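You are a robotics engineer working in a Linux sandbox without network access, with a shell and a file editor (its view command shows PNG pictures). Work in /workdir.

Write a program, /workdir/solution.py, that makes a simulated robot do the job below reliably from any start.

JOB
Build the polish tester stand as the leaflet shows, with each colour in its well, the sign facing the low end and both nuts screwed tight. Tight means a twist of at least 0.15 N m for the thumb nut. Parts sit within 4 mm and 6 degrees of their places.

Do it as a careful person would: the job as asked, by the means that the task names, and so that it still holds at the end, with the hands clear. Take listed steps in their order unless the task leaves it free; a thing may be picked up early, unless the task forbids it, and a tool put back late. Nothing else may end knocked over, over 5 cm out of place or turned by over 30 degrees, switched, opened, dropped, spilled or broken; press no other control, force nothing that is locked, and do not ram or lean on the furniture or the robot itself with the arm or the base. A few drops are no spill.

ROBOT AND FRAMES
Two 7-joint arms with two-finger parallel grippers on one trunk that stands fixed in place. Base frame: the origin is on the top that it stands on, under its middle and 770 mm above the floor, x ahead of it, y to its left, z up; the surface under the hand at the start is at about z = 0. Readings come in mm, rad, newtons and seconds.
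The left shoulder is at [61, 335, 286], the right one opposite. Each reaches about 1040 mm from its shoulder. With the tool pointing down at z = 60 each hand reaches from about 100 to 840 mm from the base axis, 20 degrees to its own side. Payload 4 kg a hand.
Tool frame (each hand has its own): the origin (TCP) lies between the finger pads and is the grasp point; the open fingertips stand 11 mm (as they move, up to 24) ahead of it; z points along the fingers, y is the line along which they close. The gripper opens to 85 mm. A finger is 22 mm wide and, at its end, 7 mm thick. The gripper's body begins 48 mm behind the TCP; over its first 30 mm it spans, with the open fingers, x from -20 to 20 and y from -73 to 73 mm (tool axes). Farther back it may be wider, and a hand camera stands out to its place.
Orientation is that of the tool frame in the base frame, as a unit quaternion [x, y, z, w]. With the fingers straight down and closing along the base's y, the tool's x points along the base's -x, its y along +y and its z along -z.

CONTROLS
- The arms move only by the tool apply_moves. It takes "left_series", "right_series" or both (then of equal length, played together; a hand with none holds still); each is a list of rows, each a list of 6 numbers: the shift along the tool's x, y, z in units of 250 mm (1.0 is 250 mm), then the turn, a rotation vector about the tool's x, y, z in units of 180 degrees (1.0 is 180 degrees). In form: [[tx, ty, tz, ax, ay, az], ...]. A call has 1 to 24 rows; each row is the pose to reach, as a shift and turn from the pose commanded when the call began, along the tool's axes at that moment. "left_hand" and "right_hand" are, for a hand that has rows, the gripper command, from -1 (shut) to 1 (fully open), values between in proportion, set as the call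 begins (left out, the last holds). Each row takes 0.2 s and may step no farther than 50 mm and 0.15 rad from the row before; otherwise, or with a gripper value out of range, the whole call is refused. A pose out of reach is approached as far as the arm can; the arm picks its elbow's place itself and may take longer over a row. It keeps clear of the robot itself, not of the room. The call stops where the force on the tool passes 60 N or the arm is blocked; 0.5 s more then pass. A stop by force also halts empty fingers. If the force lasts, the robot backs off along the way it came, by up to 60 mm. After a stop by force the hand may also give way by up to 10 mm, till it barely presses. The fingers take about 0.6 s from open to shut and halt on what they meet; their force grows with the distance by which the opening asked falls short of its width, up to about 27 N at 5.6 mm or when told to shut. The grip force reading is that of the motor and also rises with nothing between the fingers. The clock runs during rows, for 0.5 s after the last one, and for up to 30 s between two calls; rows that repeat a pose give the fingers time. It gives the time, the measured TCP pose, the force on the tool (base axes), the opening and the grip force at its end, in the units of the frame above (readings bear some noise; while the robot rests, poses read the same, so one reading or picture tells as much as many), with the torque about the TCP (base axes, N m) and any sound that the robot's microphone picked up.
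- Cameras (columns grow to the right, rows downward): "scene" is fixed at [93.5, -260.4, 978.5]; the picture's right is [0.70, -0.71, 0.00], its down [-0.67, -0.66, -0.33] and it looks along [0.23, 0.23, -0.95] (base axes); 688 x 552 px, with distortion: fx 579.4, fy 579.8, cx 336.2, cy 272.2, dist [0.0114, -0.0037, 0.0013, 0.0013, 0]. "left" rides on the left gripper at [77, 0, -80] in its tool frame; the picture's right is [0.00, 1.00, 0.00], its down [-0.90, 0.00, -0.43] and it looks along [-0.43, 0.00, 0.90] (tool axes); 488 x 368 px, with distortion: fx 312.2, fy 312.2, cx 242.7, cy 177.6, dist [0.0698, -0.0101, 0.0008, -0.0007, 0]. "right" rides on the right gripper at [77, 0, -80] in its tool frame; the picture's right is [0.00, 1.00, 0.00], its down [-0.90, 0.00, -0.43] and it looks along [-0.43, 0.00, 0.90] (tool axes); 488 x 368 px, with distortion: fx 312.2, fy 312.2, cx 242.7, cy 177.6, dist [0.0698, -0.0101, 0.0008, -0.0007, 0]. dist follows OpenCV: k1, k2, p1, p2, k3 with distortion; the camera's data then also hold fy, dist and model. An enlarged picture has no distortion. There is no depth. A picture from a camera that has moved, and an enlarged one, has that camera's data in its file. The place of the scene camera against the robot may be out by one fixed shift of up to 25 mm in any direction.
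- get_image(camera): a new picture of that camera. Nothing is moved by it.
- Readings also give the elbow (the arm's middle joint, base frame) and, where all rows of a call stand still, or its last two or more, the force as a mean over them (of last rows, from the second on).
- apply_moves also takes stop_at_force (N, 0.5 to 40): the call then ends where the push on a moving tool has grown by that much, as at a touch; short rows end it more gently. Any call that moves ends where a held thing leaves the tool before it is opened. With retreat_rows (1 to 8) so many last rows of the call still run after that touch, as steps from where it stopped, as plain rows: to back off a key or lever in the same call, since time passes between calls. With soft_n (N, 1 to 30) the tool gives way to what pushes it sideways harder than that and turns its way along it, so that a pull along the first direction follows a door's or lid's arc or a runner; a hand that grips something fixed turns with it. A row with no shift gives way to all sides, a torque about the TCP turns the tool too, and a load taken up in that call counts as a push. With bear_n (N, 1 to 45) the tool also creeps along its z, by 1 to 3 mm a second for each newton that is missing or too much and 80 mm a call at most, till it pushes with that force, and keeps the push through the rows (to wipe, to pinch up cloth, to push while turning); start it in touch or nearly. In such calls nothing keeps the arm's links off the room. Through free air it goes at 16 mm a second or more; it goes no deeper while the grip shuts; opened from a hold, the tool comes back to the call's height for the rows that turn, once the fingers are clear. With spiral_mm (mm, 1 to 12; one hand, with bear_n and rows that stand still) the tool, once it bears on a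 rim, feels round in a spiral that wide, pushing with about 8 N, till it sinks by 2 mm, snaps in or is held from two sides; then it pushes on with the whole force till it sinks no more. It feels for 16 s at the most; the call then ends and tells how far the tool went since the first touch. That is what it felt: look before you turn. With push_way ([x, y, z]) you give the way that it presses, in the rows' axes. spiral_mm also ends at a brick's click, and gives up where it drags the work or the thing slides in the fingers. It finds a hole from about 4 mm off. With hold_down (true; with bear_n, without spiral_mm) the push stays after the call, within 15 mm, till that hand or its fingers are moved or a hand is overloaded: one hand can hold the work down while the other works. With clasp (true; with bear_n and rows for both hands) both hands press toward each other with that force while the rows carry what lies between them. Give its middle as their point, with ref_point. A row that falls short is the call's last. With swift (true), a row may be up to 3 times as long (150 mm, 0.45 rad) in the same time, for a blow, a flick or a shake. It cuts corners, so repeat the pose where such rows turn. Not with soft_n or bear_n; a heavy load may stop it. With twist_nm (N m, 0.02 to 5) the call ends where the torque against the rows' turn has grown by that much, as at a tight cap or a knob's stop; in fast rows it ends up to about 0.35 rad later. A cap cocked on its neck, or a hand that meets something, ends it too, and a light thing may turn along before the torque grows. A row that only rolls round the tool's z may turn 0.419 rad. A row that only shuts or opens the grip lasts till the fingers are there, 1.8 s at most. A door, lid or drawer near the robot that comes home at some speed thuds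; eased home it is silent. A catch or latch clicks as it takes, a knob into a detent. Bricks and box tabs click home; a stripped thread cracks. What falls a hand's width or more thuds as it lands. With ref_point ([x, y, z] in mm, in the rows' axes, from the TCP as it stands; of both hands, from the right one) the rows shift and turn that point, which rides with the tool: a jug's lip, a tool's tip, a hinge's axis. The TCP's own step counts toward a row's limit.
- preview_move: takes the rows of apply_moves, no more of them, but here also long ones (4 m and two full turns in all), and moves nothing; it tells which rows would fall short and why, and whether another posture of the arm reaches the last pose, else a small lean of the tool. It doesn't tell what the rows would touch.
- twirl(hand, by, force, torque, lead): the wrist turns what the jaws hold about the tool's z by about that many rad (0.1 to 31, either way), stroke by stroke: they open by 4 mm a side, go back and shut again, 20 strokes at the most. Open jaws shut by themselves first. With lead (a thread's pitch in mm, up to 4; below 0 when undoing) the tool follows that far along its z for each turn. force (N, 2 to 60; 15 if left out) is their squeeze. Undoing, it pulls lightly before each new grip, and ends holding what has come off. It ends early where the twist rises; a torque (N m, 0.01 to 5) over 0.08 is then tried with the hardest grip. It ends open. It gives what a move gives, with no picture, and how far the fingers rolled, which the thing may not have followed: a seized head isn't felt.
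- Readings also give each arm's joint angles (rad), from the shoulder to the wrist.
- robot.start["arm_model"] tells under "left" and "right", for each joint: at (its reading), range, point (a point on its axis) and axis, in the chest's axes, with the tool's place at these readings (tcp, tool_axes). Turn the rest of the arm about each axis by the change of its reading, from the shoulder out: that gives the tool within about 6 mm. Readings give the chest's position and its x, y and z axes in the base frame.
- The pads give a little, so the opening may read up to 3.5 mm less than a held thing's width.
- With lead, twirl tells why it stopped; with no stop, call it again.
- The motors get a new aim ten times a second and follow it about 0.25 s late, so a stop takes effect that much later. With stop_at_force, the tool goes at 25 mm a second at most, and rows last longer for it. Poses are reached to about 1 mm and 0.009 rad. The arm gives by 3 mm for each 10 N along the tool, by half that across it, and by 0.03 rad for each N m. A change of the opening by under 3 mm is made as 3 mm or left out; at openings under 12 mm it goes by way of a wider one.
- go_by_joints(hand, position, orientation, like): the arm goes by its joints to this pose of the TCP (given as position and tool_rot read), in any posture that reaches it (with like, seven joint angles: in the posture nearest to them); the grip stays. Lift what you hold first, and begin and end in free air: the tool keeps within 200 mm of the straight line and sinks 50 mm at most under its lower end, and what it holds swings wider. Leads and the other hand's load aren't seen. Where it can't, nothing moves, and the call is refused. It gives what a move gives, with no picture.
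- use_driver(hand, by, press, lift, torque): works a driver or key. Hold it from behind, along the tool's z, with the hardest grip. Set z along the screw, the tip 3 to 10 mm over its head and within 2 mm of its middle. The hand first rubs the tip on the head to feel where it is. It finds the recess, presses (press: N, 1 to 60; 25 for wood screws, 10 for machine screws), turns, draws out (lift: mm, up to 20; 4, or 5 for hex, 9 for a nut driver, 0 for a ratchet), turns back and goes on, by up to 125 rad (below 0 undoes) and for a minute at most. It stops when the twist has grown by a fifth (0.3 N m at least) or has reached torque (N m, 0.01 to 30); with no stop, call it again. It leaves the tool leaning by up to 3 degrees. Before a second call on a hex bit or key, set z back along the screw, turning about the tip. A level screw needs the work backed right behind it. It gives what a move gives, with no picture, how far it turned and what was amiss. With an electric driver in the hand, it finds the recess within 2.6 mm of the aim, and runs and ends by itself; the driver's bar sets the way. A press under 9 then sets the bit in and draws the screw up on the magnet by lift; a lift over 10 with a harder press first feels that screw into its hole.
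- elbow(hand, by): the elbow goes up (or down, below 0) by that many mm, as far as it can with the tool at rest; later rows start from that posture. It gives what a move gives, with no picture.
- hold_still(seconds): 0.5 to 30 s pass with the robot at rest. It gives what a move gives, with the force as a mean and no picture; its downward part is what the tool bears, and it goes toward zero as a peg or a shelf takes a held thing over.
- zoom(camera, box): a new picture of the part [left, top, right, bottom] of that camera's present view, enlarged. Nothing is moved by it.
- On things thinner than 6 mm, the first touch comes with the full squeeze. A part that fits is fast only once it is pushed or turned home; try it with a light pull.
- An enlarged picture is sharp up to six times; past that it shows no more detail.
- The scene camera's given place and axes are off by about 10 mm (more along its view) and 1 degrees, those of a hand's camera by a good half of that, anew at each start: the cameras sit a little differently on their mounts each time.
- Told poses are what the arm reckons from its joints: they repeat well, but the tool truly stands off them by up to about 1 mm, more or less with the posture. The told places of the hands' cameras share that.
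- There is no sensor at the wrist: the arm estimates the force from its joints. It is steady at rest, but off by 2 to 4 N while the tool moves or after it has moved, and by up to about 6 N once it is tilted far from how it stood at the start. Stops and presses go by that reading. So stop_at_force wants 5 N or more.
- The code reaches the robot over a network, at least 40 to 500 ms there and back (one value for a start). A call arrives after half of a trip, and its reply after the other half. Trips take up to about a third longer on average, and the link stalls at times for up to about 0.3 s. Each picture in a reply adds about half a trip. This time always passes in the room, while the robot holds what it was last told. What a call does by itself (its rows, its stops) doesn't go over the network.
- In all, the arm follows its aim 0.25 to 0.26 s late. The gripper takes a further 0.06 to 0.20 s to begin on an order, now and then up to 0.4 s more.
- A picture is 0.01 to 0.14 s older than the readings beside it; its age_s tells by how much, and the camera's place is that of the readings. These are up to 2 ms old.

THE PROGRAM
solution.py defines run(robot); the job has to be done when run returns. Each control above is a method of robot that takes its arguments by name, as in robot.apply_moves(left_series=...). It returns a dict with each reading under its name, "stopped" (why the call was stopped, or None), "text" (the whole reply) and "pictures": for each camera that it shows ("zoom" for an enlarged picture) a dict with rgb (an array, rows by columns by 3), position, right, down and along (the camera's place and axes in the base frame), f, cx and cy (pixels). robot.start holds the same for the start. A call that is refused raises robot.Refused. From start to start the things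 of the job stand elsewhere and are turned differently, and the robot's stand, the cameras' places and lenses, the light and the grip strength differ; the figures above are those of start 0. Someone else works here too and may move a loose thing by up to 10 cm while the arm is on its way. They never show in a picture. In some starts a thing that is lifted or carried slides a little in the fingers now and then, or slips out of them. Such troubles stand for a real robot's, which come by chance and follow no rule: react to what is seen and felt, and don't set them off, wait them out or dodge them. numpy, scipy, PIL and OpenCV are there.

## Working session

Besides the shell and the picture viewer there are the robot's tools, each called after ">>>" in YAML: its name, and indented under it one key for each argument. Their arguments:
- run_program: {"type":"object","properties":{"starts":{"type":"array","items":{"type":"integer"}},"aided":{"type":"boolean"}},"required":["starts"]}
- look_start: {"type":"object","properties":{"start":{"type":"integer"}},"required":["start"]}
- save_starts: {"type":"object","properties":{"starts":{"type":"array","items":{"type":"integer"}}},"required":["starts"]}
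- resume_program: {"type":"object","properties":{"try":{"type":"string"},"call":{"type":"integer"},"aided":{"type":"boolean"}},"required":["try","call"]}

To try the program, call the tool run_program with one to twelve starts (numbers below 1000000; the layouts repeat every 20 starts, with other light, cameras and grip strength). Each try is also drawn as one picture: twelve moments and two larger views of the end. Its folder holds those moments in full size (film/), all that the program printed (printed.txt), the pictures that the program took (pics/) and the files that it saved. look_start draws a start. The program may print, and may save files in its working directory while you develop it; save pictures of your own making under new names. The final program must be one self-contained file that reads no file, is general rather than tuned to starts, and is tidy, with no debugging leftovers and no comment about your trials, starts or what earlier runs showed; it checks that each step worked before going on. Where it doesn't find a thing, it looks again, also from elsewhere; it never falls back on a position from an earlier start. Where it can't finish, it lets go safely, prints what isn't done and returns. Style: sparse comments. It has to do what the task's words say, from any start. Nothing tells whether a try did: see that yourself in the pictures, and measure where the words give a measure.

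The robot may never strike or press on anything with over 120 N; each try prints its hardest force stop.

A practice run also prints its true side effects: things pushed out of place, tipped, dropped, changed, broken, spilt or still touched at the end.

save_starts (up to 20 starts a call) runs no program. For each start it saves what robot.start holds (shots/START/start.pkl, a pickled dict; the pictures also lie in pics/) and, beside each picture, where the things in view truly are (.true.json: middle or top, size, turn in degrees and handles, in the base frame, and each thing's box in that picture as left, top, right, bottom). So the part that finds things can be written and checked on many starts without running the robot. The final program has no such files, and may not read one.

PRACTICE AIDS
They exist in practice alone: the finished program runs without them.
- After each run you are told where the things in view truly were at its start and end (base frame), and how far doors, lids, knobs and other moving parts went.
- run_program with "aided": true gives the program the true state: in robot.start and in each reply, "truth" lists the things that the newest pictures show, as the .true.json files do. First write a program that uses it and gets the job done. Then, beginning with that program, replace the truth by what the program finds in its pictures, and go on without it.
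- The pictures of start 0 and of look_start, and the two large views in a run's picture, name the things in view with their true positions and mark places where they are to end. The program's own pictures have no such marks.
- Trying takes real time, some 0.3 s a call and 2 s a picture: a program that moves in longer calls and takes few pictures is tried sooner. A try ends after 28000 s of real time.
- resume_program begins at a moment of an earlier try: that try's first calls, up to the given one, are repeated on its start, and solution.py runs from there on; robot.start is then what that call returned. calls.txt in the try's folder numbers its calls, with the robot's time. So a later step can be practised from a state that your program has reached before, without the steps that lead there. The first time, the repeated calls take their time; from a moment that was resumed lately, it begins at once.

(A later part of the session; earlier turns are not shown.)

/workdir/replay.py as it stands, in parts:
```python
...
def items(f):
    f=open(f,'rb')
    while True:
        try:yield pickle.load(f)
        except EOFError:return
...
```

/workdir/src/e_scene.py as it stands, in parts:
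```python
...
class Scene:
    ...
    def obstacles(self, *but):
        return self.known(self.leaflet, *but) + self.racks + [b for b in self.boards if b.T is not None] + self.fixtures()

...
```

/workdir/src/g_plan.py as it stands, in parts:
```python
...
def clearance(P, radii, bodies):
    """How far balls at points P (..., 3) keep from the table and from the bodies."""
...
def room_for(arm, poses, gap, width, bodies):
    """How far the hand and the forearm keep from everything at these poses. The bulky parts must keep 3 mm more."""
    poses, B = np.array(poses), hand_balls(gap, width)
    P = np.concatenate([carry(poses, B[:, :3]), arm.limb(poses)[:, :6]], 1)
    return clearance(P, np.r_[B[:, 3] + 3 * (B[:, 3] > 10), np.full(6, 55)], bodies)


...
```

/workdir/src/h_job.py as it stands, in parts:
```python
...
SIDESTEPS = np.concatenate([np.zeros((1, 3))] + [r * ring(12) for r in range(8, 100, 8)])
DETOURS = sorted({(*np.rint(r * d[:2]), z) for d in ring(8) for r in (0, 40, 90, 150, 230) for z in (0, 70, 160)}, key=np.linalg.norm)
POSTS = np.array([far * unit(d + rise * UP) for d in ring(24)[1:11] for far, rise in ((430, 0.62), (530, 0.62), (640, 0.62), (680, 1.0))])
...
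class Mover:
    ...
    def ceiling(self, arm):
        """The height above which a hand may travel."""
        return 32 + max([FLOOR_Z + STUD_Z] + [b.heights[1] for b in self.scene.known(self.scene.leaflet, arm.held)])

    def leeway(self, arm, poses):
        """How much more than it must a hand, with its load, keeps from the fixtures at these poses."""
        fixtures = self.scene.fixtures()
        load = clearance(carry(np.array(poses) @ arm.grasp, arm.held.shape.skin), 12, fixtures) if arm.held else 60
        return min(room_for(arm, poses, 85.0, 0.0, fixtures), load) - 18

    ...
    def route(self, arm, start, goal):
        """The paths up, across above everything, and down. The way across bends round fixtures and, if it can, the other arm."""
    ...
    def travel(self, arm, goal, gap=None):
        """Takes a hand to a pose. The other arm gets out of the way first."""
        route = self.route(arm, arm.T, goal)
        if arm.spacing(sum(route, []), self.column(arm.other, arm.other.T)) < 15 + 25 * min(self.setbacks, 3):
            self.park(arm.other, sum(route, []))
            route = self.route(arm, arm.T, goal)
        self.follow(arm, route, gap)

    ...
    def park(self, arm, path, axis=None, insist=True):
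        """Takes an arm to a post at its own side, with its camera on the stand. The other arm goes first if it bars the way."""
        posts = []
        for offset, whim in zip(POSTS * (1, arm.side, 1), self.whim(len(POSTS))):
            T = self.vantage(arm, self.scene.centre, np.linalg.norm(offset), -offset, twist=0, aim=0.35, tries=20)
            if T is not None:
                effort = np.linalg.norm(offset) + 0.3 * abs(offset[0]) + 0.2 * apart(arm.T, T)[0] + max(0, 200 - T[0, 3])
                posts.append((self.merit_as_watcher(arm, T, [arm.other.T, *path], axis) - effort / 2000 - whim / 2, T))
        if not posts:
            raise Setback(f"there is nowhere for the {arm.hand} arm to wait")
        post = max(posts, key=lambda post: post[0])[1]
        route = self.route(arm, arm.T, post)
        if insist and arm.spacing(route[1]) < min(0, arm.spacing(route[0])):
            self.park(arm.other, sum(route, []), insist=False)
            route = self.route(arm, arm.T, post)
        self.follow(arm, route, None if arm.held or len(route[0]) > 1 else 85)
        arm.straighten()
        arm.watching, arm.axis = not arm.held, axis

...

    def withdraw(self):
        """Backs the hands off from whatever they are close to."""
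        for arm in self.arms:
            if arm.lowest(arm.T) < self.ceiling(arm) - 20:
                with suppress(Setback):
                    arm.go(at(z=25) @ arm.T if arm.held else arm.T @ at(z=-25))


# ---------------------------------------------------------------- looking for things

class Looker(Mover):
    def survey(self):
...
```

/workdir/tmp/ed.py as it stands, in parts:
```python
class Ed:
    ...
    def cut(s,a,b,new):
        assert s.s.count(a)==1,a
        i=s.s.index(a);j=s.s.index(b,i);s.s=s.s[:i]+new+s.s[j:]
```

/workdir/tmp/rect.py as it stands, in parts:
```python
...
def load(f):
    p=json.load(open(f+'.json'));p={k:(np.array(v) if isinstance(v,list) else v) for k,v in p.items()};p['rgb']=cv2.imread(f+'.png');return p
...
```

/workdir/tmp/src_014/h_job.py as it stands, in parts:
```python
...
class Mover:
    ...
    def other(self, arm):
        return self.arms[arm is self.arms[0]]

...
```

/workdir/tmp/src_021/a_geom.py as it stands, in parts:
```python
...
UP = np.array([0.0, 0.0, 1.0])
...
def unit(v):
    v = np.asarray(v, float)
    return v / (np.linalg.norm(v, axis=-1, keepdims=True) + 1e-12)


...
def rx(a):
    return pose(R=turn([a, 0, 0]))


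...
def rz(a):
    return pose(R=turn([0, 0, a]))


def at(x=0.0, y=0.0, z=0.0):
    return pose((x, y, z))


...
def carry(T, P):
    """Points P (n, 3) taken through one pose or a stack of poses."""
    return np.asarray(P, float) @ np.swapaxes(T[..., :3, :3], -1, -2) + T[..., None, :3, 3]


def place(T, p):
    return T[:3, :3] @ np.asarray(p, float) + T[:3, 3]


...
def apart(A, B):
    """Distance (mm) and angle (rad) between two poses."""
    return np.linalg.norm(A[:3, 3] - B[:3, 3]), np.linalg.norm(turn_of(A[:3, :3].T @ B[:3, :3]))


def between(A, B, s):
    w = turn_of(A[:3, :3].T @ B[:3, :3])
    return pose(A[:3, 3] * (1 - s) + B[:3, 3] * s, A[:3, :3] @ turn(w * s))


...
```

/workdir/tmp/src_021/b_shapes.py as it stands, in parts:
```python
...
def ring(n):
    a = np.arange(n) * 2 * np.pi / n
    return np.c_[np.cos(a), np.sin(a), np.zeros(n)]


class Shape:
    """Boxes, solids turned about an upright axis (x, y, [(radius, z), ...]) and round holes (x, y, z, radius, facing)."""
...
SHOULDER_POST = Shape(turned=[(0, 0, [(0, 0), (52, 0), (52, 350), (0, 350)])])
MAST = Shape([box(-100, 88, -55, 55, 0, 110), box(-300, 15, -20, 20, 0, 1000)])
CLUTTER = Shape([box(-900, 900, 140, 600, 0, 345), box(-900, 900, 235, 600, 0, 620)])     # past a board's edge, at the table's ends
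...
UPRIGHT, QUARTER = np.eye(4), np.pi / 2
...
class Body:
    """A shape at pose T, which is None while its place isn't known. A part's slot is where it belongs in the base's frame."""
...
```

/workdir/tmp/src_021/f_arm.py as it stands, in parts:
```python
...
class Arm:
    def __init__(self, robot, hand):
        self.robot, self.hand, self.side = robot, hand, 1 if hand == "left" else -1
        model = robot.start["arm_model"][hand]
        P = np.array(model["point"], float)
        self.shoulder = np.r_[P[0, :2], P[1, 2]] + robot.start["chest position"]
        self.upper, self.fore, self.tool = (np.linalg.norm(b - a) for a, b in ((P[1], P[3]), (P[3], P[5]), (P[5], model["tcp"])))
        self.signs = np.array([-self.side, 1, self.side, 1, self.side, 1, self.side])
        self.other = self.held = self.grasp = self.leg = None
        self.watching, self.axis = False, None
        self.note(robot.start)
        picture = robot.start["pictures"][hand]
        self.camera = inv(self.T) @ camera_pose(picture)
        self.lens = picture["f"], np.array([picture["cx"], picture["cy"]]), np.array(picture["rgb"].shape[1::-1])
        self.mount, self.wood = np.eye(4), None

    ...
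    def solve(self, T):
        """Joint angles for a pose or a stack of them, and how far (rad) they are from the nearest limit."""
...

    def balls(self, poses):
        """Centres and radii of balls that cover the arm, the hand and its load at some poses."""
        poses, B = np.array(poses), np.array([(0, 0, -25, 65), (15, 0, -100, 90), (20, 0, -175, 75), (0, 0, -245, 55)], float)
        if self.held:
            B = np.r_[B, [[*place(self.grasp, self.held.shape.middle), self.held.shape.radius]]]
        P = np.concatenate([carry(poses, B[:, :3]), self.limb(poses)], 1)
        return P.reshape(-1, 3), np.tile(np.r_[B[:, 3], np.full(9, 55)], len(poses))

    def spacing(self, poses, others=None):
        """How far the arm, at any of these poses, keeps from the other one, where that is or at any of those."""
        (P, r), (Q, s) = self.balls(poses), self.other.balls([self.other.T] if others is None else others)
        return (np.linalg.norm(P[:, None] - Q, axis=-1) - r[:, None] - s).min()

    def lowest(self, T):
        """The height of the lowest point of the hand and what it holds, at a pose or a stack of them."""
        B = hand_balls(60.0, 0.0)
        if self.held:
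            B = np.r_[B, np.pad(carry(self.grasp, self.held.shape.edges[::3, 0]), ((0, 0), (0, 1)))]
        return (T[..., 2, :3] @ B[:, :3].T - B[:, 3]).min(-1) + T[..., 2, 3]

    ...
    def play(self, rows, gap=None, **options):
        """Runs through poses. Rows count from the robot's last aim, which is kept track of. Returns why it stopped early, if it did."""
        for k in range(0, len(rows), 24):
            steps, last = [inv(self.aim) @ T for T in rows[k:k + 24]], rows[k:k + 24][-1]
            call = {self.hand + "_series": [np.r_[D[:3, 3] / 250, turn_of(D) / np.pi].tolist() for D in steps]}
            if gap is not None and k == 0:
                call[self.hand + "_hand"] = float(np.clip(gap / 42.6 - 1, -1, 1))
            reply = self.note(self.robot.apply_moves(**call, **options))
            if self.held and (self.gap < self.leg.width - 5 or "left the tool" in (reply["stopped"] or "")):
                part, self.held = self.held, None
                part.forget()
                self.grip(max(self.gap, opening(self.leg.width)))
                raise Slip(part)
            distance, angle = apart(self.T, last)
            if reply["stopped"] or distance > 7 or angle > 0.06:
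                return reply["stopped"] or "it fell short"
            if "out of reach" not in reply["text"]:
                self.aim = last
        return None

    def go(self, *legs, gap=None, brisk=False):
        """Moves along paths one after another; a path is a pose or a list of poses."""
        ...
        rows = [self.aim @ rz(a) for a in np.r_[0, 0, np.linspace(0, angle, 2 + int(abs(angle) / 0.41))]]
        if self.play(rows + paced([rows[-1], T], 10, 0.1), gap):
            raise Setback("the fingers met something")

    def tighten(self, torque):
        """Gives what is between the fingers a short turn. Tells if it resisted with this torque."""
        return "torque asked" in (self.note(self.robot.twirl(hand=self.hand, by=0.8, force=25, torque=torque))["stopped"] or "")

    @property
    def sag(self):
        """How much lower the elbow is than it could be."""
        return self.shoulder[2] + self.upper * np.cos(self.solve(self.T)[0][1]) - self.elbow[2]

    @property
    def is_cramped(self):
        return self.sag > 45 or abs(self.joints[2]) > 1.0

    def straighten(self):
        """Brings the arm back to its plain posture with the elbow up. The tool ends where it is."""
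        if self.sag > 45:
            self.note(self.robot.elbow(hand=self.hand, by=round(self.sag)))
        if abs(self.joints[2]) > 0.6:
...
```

```bash
cd /workdir && cat > tmp/t79.py <<'EOF'
exec(open('dev.py').read())
out=pickle.load(open('tmp/poses.pkl','rb'))
B=np.array([(0, 0, -25, 65), (15, 0, -100, 90), (20, 0, -175, 75), (0, 0, -245, 55)], float)
def parts(h,T,el):
    sh=np.array([60,330 if h=='left' else -330,286.]);w=place(T,(0,0,-309.4))
    return dict(post=np.linspace(sh*(1,1,0),sh,12),upper=np.linspace(sh,el,20),fore=np.linspace(el,w,16),wrist=np.linspace(w,place(T,(0,0,-142)),8),hand=np.linspace(place(T,(0,0,-142)),place(T,(0,0,0)),8),cam=carry(T,[(77,0,-80)]))
rows=[]
for run,n,h,why,d in out:
    L,R=parts('left',*d['left'][:2]),parts('right',*d['right'][:2])
    D={(a,b):np.linalg.norm(P[:,None]-Q,axis=2).min() for a,P in L.items() for b,Q in R.items()}
    rows.append((run,n,h,why,sorted((round(v),k) for k,v in D.items())[:3]))
last=None
for r in rows:
    if r[3] and r[4]!=last:print(*r)
    last=r[4]
print('closest without complaint');seen=Counter()
for r in sorted((r for r in rows if not r[3]),key=lambda r:r[4][0]):
    seen[r[0],r[4][0][1]]+=1
    if seen[r[0],r[4][0][1]]==1 and r[4][0][0]<150:print(*r)
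EOF
python3 tmp/t79.py | cut -c1-200
```

```text
014_start60 351 left the other arm [(113, ('cam', 'upper')), (153, ('hand', 'post')), (153, ('hand', 'upper'))]
014_start60 361 left the other arm [(115, ('cam', 'upper')), (144, ('fore', 'fore')), (144, ('wrist', 'fore'))]
014_start60 362 left the robot's body [(458, ('hand', 'hand')), (461, ('post', 'hand')), (461, ('upper', 'hand'))]
020_start105 627 left the other arm [(119, ('fore', 'fore')), (119, ('fore', 'upper')), (119, ('wrist', 'fore'))]
020_start105 667 right the other arm [(95, ('upper', 'fore')), (95, ('upper', 'wrist')), (130, ('hand', 'cam'))]
020_start113 334 left the other arm [(110, ('fore', 'upper')), (110, ('wrist', 'upper')), (115, ('fore', 'fore'))]
021_start117 487 left the other arm [(78, ('fore', 'upper')), (78, ('wrist', 'upper')), (111, ('hand', 'upper'))]
022_start128 110 right the other arm [(154, ('post', 'hand')), (154, ('upper', 'hand')), (155, ('upper', 'wrist'))]
022_start128 111 right the other arm [(151, ('post', 'hand')), (151, ('upper', 'hand')), (151, ('upper', 'wrist'))]
022_start128 127 right the other arm [(150, ('post', 'hand')), (151, ('upper', 'hand')), (151, ('upper', 'wrist'))]
022_start128 129 right the other arm [(150, ('post', 'hand')), (150, ('upper', 'hand')), (151, ('upper', 'wrist'))]
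022_start128 131 right the other arm [(150, ('post', 'hand')), (150, ('upper', 'hand')), (150, ('upper', 'wrist'))]
022_start128 133 right the other arm [(150, ('post', 'hand')), (150, ('upper', 'hand')), (150, ('upper', 'wrist'))]
022_start128 135 right the other arm [(150, ('post', 'hand')), (150, ('upper', 'hand')), (151, ('upper', 'wrist'))]
022_start128 137 right the other arm [(152, ('post', 'hand')), (152, ('upper', 'hand')), (152, ('upper', 'wrist'))]
022_start128 143 right the other arm [(150, ('post', 'hand')), (151, ('upper', 'hand')), (152, ('upper', 'wrist'))]
022_start128 145 right the other arm [(150, ('post', 'hand')), (150, ('upper', 'hand')), (150, ('upper', 'wrist'))]
022_start128 149 right the other arm [(150, ('post', 'hand')), (150, ('upper', 'hand')), (150, ('upper', 'wrist'))]
022_start129 179 right the other arm [(117, ('fore', 'fore')), (117, ('fore', 'wrist')), (120, ('upper', 'fore'))]
022_start129 181 right the other arm [(116, ('fore', 'fore')), (116, ('fore', 'wrist')), (120, ('upper', 'fore'))]
022_start129 182 right the other arm [(115, ('fore', 'fore')), (115, ('fore', 'wrist')), (119, ('upper', 'fore'))]
022_start129 184 right the other arm [(115, ('fore', 'fore')), (115, ('fore', 'wrist')), (118, ('upper', 'fore'))]
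022_start129 186 right the other arm [(115, ('fore', 'fore')), (115, ('fore', 'wrist')), (119, ('upper', 'fore'))]
022_start129 188 right the other arm [(116, ('fore', 'fore')), (116, ('fore', 'wrist')), (119, ('upper', 'fore'))]
022_start129 192 right the other arm [(116, ('fore', 'fore')), (116, ('fore', 'wrist')), (119, ('upper', 'fore'))]
closest without complaint
021_start117 486 left None [(77, ('fore', 'upper')), (77, ('wrist', 'upper')), (108, ('hand', 'upper'))]
020_start113 335 left None [(84, ('cam', 'hand')), (125, ('fore', 'fore')), (125, ('wrist', 'fore'))]
020_start104 223 right None [(87, ('hand', 'fore')), (87, ('hand', 'upper')), (194, ('cam', 'fore'))]
012_start42 621 left None [(93, ('cam', 'upper')), (111, ('cam', 'post')), (160, ('hand', 'post'))]
012_start46 541 left None [(96, ('cam', 'hand')), (167, ('hand', 'post')), (167, ('hand', 'upper'))]
012_start42 623 left None [(96, ('cam', 'post')), (159, ('cam', 'upper')), (168, ('hand', 'post'))]
014_start65 520 right None [(96, ('fore', 'upper')), (96, ('wrist', 'upper')), (133, ('hand', 'upper'))]
012_start46 362 left None [(96, ('hand', 'post')), (129, ('wrist', 'post')), (136, ('hand', 'upper'))]
016_start66 214 left None [(97, ('hand', 'post')), (130, ('wrist', 'post')), (145, ('wrist', 'upper'))]
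014_start60 256 left None [(98, ('cam', 'post')), (98, ('cam', 'upper')), (152, ('hand', 'post'))]
012_start46 547 left None [(104, ('fore', 'upper')), (111, ('wrist', 'upper')), (115, ('wrist', 'post'))]
011_start0 425 left None [(105, ('cam', 'post')), (174, ('wrist', 'post')), (174, ('wrist', 'upper'))]
014_start59 185 left None [(106, ('hand', 'post')), (139, ('wrist', 'post')), (153, ('wrist', 'upper'))]
016_start79 188 left None [(106, ('hand', 'post')), (131, ('wrist', 'post')), (144, ('wrist', 'upper'))]
022_start139 212 left None [(106, ('hand', 'post')), (137, ('wrist', 'post')), (151, ('wrist', 'upper'))]
011_start0 271 left None [(107, ('cam', 'upper')), (109, ('cam', 'post')), (143, ('hand', 'post'))]
009_start10 140 right None [(107, ('upper', 'cam')), (118, ('post', 'cam')), (127, ('post', 'hand'))]
022_start129 498 right None [(108, ('fore', 'upper')), (111, ('wrist', 'upper')), (115, ('wrist', 'post'))]
022_start120 328 left None [(110, ('cam', 'hand')), (185, ('cam', 'wrist')), (185, ('hand', 'hand'))]
012_start46 549 left None [(110, ('cam', 'upper')), (147, ('cam', 'post')), (148, ('hand', 'post'))]
020_start104 205 left None [(110, ('hand', 'post')), (148, ('wrist', 'post')), (174, ('wrist', 'upper'))]
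014_start60 344 left None [(111, ('fore', 'upper')), (111, ('wrist', 'upper')), (132, ('hand', 'upper'))]
021_start115 519 left None [(111, ('wrist', 'post')), (111, ('wrist', 'upper')), (113, ('fore', 'post'))]
022_start125 130 right None [(113, ('hand', 'cam')), (169, ('hand', 'hand')), (176, ('wrist', 'cam'))]
012_start46 551 left None [(114, ('cam', 'post')), (149, ('hand', 'post')), (172, ('cam', 'upper'))]
016_start77 200 left None [(114, ('cam', 'post')), (151, ('cam', 'upper')), (191, ('hand', 'post'))]
022_start125 543 left None [(114, ('fore', 'wrist')), (118, ('fore', 'hand')), (129, ('upper', 'wrist'))]
021_start115 219 left None [(115, ('cam', 'post')), (173, ('cam', 'upper')), (180, ('cam', 'hand'))]
022_start129 183 right None [(115, ('fore', 'fore')), (115, ('fore', 'wrist')), (119, ('upper', 'fore'))]
021_start117 171 left None [(116, ('cam', 'post')), (152, ('cam', 'upper')), (192, ('hand', 'post'))]
022_start129 368 left None [(116, ('wrist', 'post')), (119, ('hand', 'post')), (119, ('wrist', 'upper'))]
016_start66 386 right None [(117, ('fore', 'upper')), (128, ('wrist', 'post')), (128, ('wrist', 'upper'))]
014_start65 403 left None [(117, ('fore', 'wrist')), (122, ('fore', 'hand')), (129, ('upper', 'wrist'))]
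022_start139 327 right None [(117, ('post', 'fore')), (117, ('post', 'wrist')), (128, ('hand', 'fore'))]
020_start105 124 right None [(118, ('hand', 'cam')), (174, ('hand', 'hand')), (181, ('wrist', 'cam'))]
021_start115 264 left None [(119, ('hand', 'post')), (120, ('fore', 'upper')), (120, ('wrist', 'upper'))]
022_start129 279 left None [(119, ('hand', 'post')), (120, ('wrist', 'post')), (120, ('wrist', 'upper'))]
021_start117 144 right None [(119, ('post', 'cam')), (142, ('post', 'hand')), (145, ('post', 'wrist'))]
021_start118 470 right None [(119, ('wrist', 'fore')), (119, ('wrist', 'upper')), (120, ('fore', 'fore'))]
014_start53 563 left None [(120, ('cam', 'upper')), (152, ('fore', 'upper')), (152, ('wrist', 'upper'))]
022_start125 343 left None [(120, ('fore', 'fore')), (120, ('fore', 'wrist')), (126, ('upper', 'fore'))]
016_start77 172 right None [(120, ('post', 'cam')), (143, ('post', 'hand')), (144, ('post', 'wrist'))]
022_start120 665 left None [(121, ('cam', 'post')), (162, ('hand', 'post')), (162, ('wrist', 'post'))]
009_start0 155 right None [(121, ('post', 'cam')), (121, ('upper', 'cam')), (142, ('post', 'hand'))]
014_start60 103 right None [(121, ('post', 'cam')), (121, ('upper', 'cam')), (136, ('hand', 'cam'))]
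014_start60 125 right None [(122, ('hand', 'cam')), (196, ('hand', 'hand')), (202, ('hand', 'wrist'))]
022_start129 273 left None [(122, ('hand', 'cam')), (186, ('hand', 'hand')), (197, ('wrist', 'cam'))]
011_start0 119 right None [(122, ('post', 'cam')), (122, ('upper', 'cam')), (142, ('post', 'hand'))]
021_start100 81 right None [(123, ('wrist', 'fore')), (126, ('wrist', 'upper')), (138, ('hand', 'fore'))]
022_start134 521 left None [(124, ('fore', 'upper')), (124, ('wrist', 'upper')), (127, ('wrist', 'post'))]
011_start0 374 left None [(125, ('cam', 'hand')), (155, ('hand', 'post')), (155, ('hand', 'upper'))]
016_start80 131 right None [(125, ('post', 'cam')), (143, ('post', 'hand')), (144, ('post', 'wrist'))]
022_start129 135 right None [(125, ('post', 'cam')), (175, ('post', 'hand')), (175, ('post', 'wrist'))]
016_start80 34 left None [(127, ('cam', 'hand')), (182, ('hand', 'hand')), (185, ('wrist', 'hand'))]
009_start10 145 right None [(127, ('post', 'cam')), (130, ('post', 'hand')), (130, ('post', 'wrist'))]
021_start100 111 right None [(127, ('post', 'cam')), (145, ('post', 'hand')), (146, ('post', 'wrist'))]
022_start120 111 right None [(127, ('post', 'cam')), (145, ('post', 'hand')), (146, ('post', 'wrist'))]
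021_start115 634 right None [(128, ('hand', 'cam')), (128, ('wrist', 'cam')), (179, ('hand', 'hand'))]
016_start80 514 right None [(128, ('post', 'fore')), (128, ('post', 'wrist')), (128, ('upper', 'fore'))]
016_start66 380 left None [(128, ('wrist', 'post')), (128, ('wrist', 'upper')), (129, ('hand', 'post'))]
020_start104 112 left None [(129, ('cam', 'post')), (144, ('fore', 'upper')), (144, ('wrist', 'upper'))]
022_start129 501 left None [(129, ('cam', 'post')), (168, ('cam', 'upper')), (180, ('hand', 'post'))]
022_start129 499 left None [(130, ('cam', 'upper')), (159, ('cam', 'post')), (180, ('hand', 'post'))]
012_start46 296 right None [(130, ('upper', 'cam')), (137, ('post', 'cam')), (185, ('post', 'hand'))]
016_start66 606 left None [(131, ('cam', 'post')), (131, ('cam', 'upper')), (199, ('hand', 'post'))]
016_start80 643 left None [(131, ('cam', 'wrist')), (132, ('cam', 'hand')), (157, ('fore', 'fore'))]
022_start131 181 left None [(131, ('wrist', 'post')), (131, ('wrist', 'upper')), (136, ('hand', 'post'))]
014_start53 572 left None [(132, ('fore', 'upper')), (133, ('wrist', 'upper')), (222, ('cam', 'hand'))]
016_start79 209 left None [(132, ('fore', 'upper')), (134, ('wrist', 'upper')), (153, ('wrist', 'post'))]
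022_start131 584 right None [(132, ('hand', 'cam')), (148, ('wrist', 'cam')), (160, ('cam', 'cam'))]
012_start42 231 right None [(132, ('post', 'hand')), (132, ('post', 'wrist')), (132, ('upper', 'wrist'))]
009_start7 138 right None [(132, ('upper', 'cam')), (146, ('post', 'cam')), (146, ('post', 'hand'))]
014_start59 477 right None [(132, ('upper', 'cam')), (159, ('post', 'cam')), (196, ('upper', 'fore'))]
022_start134 701 right None [(133, ('hand', 'cam')), (133, ('wrist', 'cam')), (194, ('hand', 'hand'))]
022_start134 194 left None [(133, ('wrist', 'post')), (133, ('wrist', 'upper')), (141, ('fore', 'upper'))]
020_start105 12 left None [(134, ('fore', 'fore')), (134, ('fore', 'upper')), (192, ('upper', 'fore'))]
014_start60 254 right None [(134, ('fore', 'hand')), (144, ('upper', 'hand')), (164, ('wrist', 'post'))]
021_start118 33 left None [(135, ('cam', 'hand')), (195, ('hand', 'hand')), (202, ('wrist', 'hand'))]
020_start103 180 left None [(135, ('fore', 'upper')), (150, ('hand', 'post')), (152, ('wrist', 'post'))]
016_start66 168 right None [(136, ('post', 'cam')), (187, ('post', 'hand')), (188, ('post', 'wrist'))]
014_start59 206 left None [(137, ('fore', 'upper')), (139, ('wrist', 'upper')), (156, ('wrist', 'post'))]
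012_start46 301 right None [(137, ('post', 'cam')), (188, ('post', 'hand')), (189, ('post', 'wrist'))]
009_start7 143 right None [(137, ('post', 'hand')), (138, ('post', 'wrist')), (139, ('upper', 'wrist'))]
020_start104 372 right None [(139, ('fore', 'fore')), (139, ('fore', 'upper')), (139, ('wrist', 'fore'))]
012_start42 268 right None [(139, ('hand', 'cam')), (206, ('hand', 'hand')), (206, ('upper', 'cam'))]
022_start139 332 right None [(139, ('hand', 'fore')), (139, ('hand', 'upper')), (142, ('post', 'fore'))]
022_start139 111 right None [(139, ('hand', 'hand')), (193, ('hand', 'cam')), (193, ('hand', 'wrist'))]
011_start0 376 left None [(140, ('wrist', 'post')), (140, ('wrist', 'upper')), (147, ('hand', 'post'))]
014_start53 579 left None [(141, ('fore', 'post')), (145, ('wrist', 'post')), (147, ('fore', 'upper'))]
015_start64 99 right None [(141, ('hand', 'fore')), (172, ('hand', 'wrist')), (196, ('cam', 'fore'))]
011_start0 260 left None [(141, ('hand', 'post')), (142, ('hand', 'upper')), (173, ('wrist', 'upper'))]
020_start113 353 left None [(141, ('wrist', 'hand')), (143, ('fore', 'hand')), (152, ('fore', 'wrist'))]
021_start118 262 right None [(143, ('hand', 'fore')), (149, ('wrist', 'fore')), (200, ('hand', 'wrist'))]
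014_start59 483 right None [(143, ('post', 'cam')), (199, ('upper', 'cam')), (202, ('upper', 'fore'))]
022_start139 159 left None [(145, ('hand', 'cam')), (208, ('hand', 'hand')), (212, ('hand', 'wrist'))]
020_start103 317 right None [(145, ('hand', 'hand')), (157, ('cam', 'hand')), (173, ('cam', 'wrist'))]
022_start120 219 left None [(145, ('hand', 'hand')), (194, ('wrist', 'hand')), (222, ('hand', 'cam'))]
015_start67 101 left None [(146, ('cam', 'hand')), (169, ('cam', 'wrist')), (207, ('hand', 'hand'))]
011_start0 401 left None [(146, ('fore', 'post')), (146, ('fore', 'upper')), (146, ('wrist', 'post'))]
020_start105 112 left None [(147, ('upper', 'fore')), (147, ('upper', 'wrist')), (171, ('fore', 'fore'))]
021_start118 206 left None [(147, ('wrist', 'post')), (147, ('wrist', 'upper')), (150, ('fore', 'upper'))]
014_start65 521 right None [(148, ('cam', 'upper')), (153, ('cam', 'post')), (171, ('fore', 'upper'))]
021_start118 207 left None [(148, ('fore', 'upper')), (148, ('wrist', 'post')), (148, ('wrist', 'upper'))]
022_start139 236 left None [(148, ('fore', 'upper')), (149, ('wrist', 'upper')), (153, ('wrist', 'post'))]
022_start128 105 right None [(148, ('hand', 'cam')), (222, ('hand', 'hand')), (224, ('hand', 'wrist'))]
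022_start125 199 right None [(148, ('hand', 'fore')), (148, ('hand', 'wrist')), (190, ('upper', 'fore'))]
022_start136 122 right None [(148, ('upper', 'fore')), (148, ('upper', 'wrist')), (159, ('fore', 'fore'))]
021_start118 389 right None [(149, ('hand', 'upper')), (149, ('wrist', 'upper')), (150, ('hand', 'fore'))]
```

```bash
cd /workdir && cat > tmp/e1.py <<'EOF'
exec(open('tmp/ed.py').read())
with Ed('src/b_shapes.py') as r:
    r("MAST = Shape(","SHOULDER = Shape(turned=[(0, 0, [(0, -72), (46, -72), (46, 72), (0, 72)])])\nMAST = Shape(")
with Ed('src/f_arm.py') as r:
    r("self.watching, self.axis = False, None","self.watching, self.axis, self.balked = False, None, False")
    r('''            distance, angle = apart(self.T, last)
''','''            self.balked |= "would meet" in reply["text"]
            distance, angle = apart(self.T, last)
''')
    r('''    def balls(self, poses):''','''    @property
    def housing(self):
        """The shoulder joint, which stands out to both sides of the arm."""
        return Body(SHOULDER, at(*self.shoulder) @ rz(self.joints[0]) @ rx(QUARTER))

    def balls(self, poses):''')
with Ed('src/h_job.py') as r:
    r("DETOURS =","ESCAPES = 40 * unit(np.array([UP, -UP] + [d + rise * UP for d in ring(8) for rise in (-1, 0, 1)]))\nDETOURS =")
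    r('''        """How much more than it must a hand, with its load, keeps from the fixtures at these poses."""
        fixtures = self.scene.fixtures()
''','''        """How much more than it must a hand, with its load, keeps from the fixtures and the other shoulder at these poses."""
        fixtures = self.scene.fixtures() + [arm.other.housing]
''')
    r("< 15 + 25 * min(self.setbacks, 3):","< 30 + 20 * min(self.setbacks, 3):")
    r("if insist and arm.spacing(route[1]) < min(0, arm.spacing(route[0])):","if insist and arm.spacing(route[0] + route[1]) < min(12, arm.spacing([arm.T]) - 3):")
    r.cut('''    def withdraw(self):''','''

# ---------------------------------------------------------------- looking for things''','''    def sidestep(self, arm):
        """Takes a hand a step away from the rest of the robot, as far as the things round it allow."""
        things = self.scene.obstacles(arm.held)
        room = lambda T: min(room_for(arm, [T], arm.gap, arm.gap, things), 5 + 100 * min(0, arm.solve(T)[1]),
                             clearance(carry(T @ arm.grasp, arm.held.shape.skin), 5, things) if arm.held else 5)
        for rank in range(4):
            steps, least = [at(*shift) @ arm.T for shift in ESCAPES], room(arm.T) - 0.5
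            steps = [T for T in steps if all(room(between(arm.T, T, s)) > least for s in (0.25, 0.5, 0.75, 1))]
            steps.sort(key=lambda T: -min(arm.spacing([T]), self.leeway(arm, [T]) + 10))
            if rank >= len(steps) or not arm.play([steps[rank]] * 2):
                return

    def withdraw(self):
        """Backs the hands off from whatever they are close to."""
        for arm in self.arms:
            if arm.lowest(arm.T) < self.ceiling(arm) - 20:
                with suppress(Setback):
                    arm.go(at(z=25) @ arm.T if arm.held else arm.T @ at(z=-25))
        if any(arm.balked for arm in self.arms):
            for arm in self.arms:
                with suppress(Setback, self.robot.Refused):
                    self.sidestep(arm)
                arm.balked = False
''')
EOF
python3 tmp/e1.py; cat tmp/fake.py; cat build.py
```

```text
# kinematic stand-in: no pictures, truth poses; checks planning, reach and clearances
exec(open('dev.py').read())
import json
def layout(s):
    st=pickle.load(open('shots/%d/start.pkl'%s,'rb'))
    tr=[json.load(open(f)) for f in glob.glob('shots/%d/pics/*.true.json'%s)];tr=[t if isinstance(t,list) else t['things'] for t in tr]
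    return st,truth_bodies(tr),([t for l in tr for t in l if t['name']=='leaflet']+[dict(centre=[690,0],yaw=-90)])[0]
class Fake:
    class Refused(Exception):pass
    def __init__(s,st):s.start=st;s.t=0
def sim(s,verbose=False):
    st,TB,L=layout(s);R=Fake(st);job=Job(R);sc=job.scene;log=[];worst={}
    sc.base.T=[b for b in TB if b.shape is BASE][0].T
    sc.leaflet.T=at(*L['centre'][:2])@rz(rad(L['yaw']))@resting(LEAFLET,rx(rad(55)))
    used=[];sc.bare=np.full((127,67),60,np.float32);sc.bare[:,:8]=0;sc.bare[:,56:]=0
    for p in sc.parts:
        c=[x for x in TB if x.shape is p.shape and x not in used and (p.shape is not BOTTLE or p.colour in x.name)]
        if c:p.T=c[0].T;used.append(c[0]);lo=p.heights[0];p.T=at(z=(8 if lo>4 else 0)-lo)@p.T
        else:log.append('no '+p.name)
    br=sc.of(BRACE)[0];T=br.T if br.T[1,0]<0 else br.T@rz(np.pi);sc.boards[0].T=T@at(0,-34,-8);sc.racks=[Body(RACKS[BRACE],T)]
    S=sorted([p for p in sc.of(SIDE) if p.T is not None],key=lambda p:-p.T[1,3]);sc.boards[1].T=S[0].T@at(-40,-40,-8);sc.racks+=[Body(RACKS[SIDE],p.T) for p in S]
    def play(a,rows,gap=None,**o):
        if 'bear_n' in o:return
        if gap is not None:a.gap=gap if gap>0 else job.w
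        R.t+=.7+.2*len(rows)*(1.0 if 'stop_at_force' not in o else 1)
        for T in rows:
            d,w=apart(a.T,T);k=3 if o.get('swift') else 1
            if (d>50*k or w>.15*k) and not (d<.01 and w<.419):log.append('step %d %.2f'%(d,w))
            a.T=a.aim=T;j,sl=a.solve(T)
            if abs(j[6]-a.joints[6])>1 and R.t>9:log.append('jump %s %s'%(job.cur,a.hand))
            a.joints=j;a.elbow=a.limb(T[None])[0,5];a.carry_along()
            if sl<-.03 and R.t>9:worst[job.cur+' reach']=min(worst.get(job.cur+' reach',0),round(sl,2))
            r=room_for(a,[T],a.gap,a.gap,sc.obstacles(a.held,job.part))
            if a.held:r=min(r,clearance(carry(a.held.T,a.held.shape.skin),0,sc.known(a.held))-(0 if 'stop_at_force' not in o else -5))
            if verbose and (r<-2.5 or sl<-.03):
                who=[b.name or [k for k,v in globals().items() if v is b.shape][:1] for b in sc.obstacles(a.held,job.part) if room_for(a,[T],a.gap,a.gap,[b])<0 or (a.held and clearance(carry(a.held.T,a.held.shape.skin),0,[b])<0)]
                print(job.cur,a.hand,bool(a.held),[f.name for f in __import__('traceback').extract_stack()][-5:-2],T[:3,3].round(),T[:3,2].round(1),'r%.0f s%.2f'%(r,sl),j.round(1),who)
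            o2=a.other;sp=a.spacing([T])
            if verbose and sp<-10:print('ARMS',job.cur,a.hand,round(sp),[f.name for f in __import__('traceback').extract_stack()][-7:-2],T[:3,3].round(),o2.T[:3,3].round())
            if sp<0 and R.t>9:worst[job.cur+' arms']=min(worst.get(job.cur+' arms',0),round(sp))
            if r<-2.6:worst[job.cur+' hit']=min(worst.get(job.cur+' hit',0),round(r))
        if 'twist_nm' in o:return 'twist'
    Arm.play=play;Arm.look=lambda *a,**k:None;Arm.straighten=lambda a:None
    for n,v in dict(update=None,settle=1,study=1,follow_stand=True,fit_stand=1,refit=1,line_up=None).items():setattr(Scene,n,lambda *a,v=v,**k:v)
    Job.seek=lambda *a:1/0;Arm.is_cramped=False;Job.aim=Job.both_views=lambda *a:True;Job.fit_load=lambda *a:1;Job.read_sign=lambda *a:None
    def verify(s,p,v):
        p.T=sc.seat(p)
        if p not in sc.stand:sc.stand.append(p)
        return True
    Scene.verify=verify;Arm.tighten=lambda *a:True;Job.inspect=lambda j:j.circle(sc.base.middle+60*UP,440)
    def choose(p,f,o=job.choose):
        t=time.time();l=o(p,f);job.w=l.width;job.n+=1
        if job.n%2==0:
            a=np.degrees(np.arccos(np.clip(-np.array([(l.start@l.G)[2,2],(l.end@l.G)[2,2]]),-1,1))).round()
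            if p.shape is SIDE:log.append('z%d'%l.G[2,3])
            if a.max()>16 or not l.final or time.time()-t>1:log.append('%s:%s w%d %d/%d%s %.1fs'%(p.name[:4],l.arm.hand[0],l.width,*a,'' if l.final else '*',time.time()-t))
        return l
    job.choose=choose;job.n=0;job.parks=0
    def park(*a,o=job.park,**k):job.parks+=1;o(*a,**k)
    job.park=park
    t0=time.time()
    for p in sc.order:
        job.cur=p.name[:4];job.part=p
        if p.T is None:p.T=sc.base.T@p.slot;sc.stand.append(p);continue
        try:
            for _ in range(9):
                if p not in sc.stand:job.advance(p)
            assert p in sc.stand
        except Exception as e:
            log.append('FAIL %s %r'%(p.name,e));p.T=sc.base.T@p.slot;sc.stand.append(p)
            for a in job.arms:a.held=None
            if verbose:import traceback;traceback.print_exc()
    job.cur='insp';job.inspect();job.finish()
    print(s,'t=%d cpu=%d parks=%d'%(R.t,time.time()-t0,job.parks),' | '.join(log),worst)
if __name__=='__main__':
    for s in map(int,sys.argv[1:]) if sys.argv[1:] else range(20):sim(s,bool(os.environ.get('v')))
# build.py final | dev [key=value ...] [resume=runs/DIR:steps_done]
import sys,glob,pickle,base64,zlib,cv2
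src=''.join(open(f).read() for f in sorted(glob.glob('/workdir/src/*.py')))
def items(f):
    f=open(f,'rb')
    while True:
        try:yield pickle.load(f)
        except EOFError:return
if sys.argv[1]=='dev':
    cfg=dict(a.split('=') for a in sys.argv[2:]);res=None
    if 'resume' in cfg:
        d,k=cfg.pop('resume').split(':');start=next(items(d+'/rec.pkl'))[0]
        for p in start['pictures'].values():p['rgb']=cv2.imdecode(p['rgb'],1).shape
        st=[s for s in items(d+'/states.pkl') if len(s['stand'])-1==int(k)][-1];start.pop('truth',0)
        res=base64.b64encode(zlib.compress(pickle.dumps((start,st)))).decode();print('resume at call',st['n'])
    src+='\nCONFIG=%r\nRESUME=%r\n'%({k:float(v) for k,v in cfg.items()},res)+open('/workdir/hooks.py').read()
open('/workdir/solution.py','w').write(src);compile(src,'s','exec')
```

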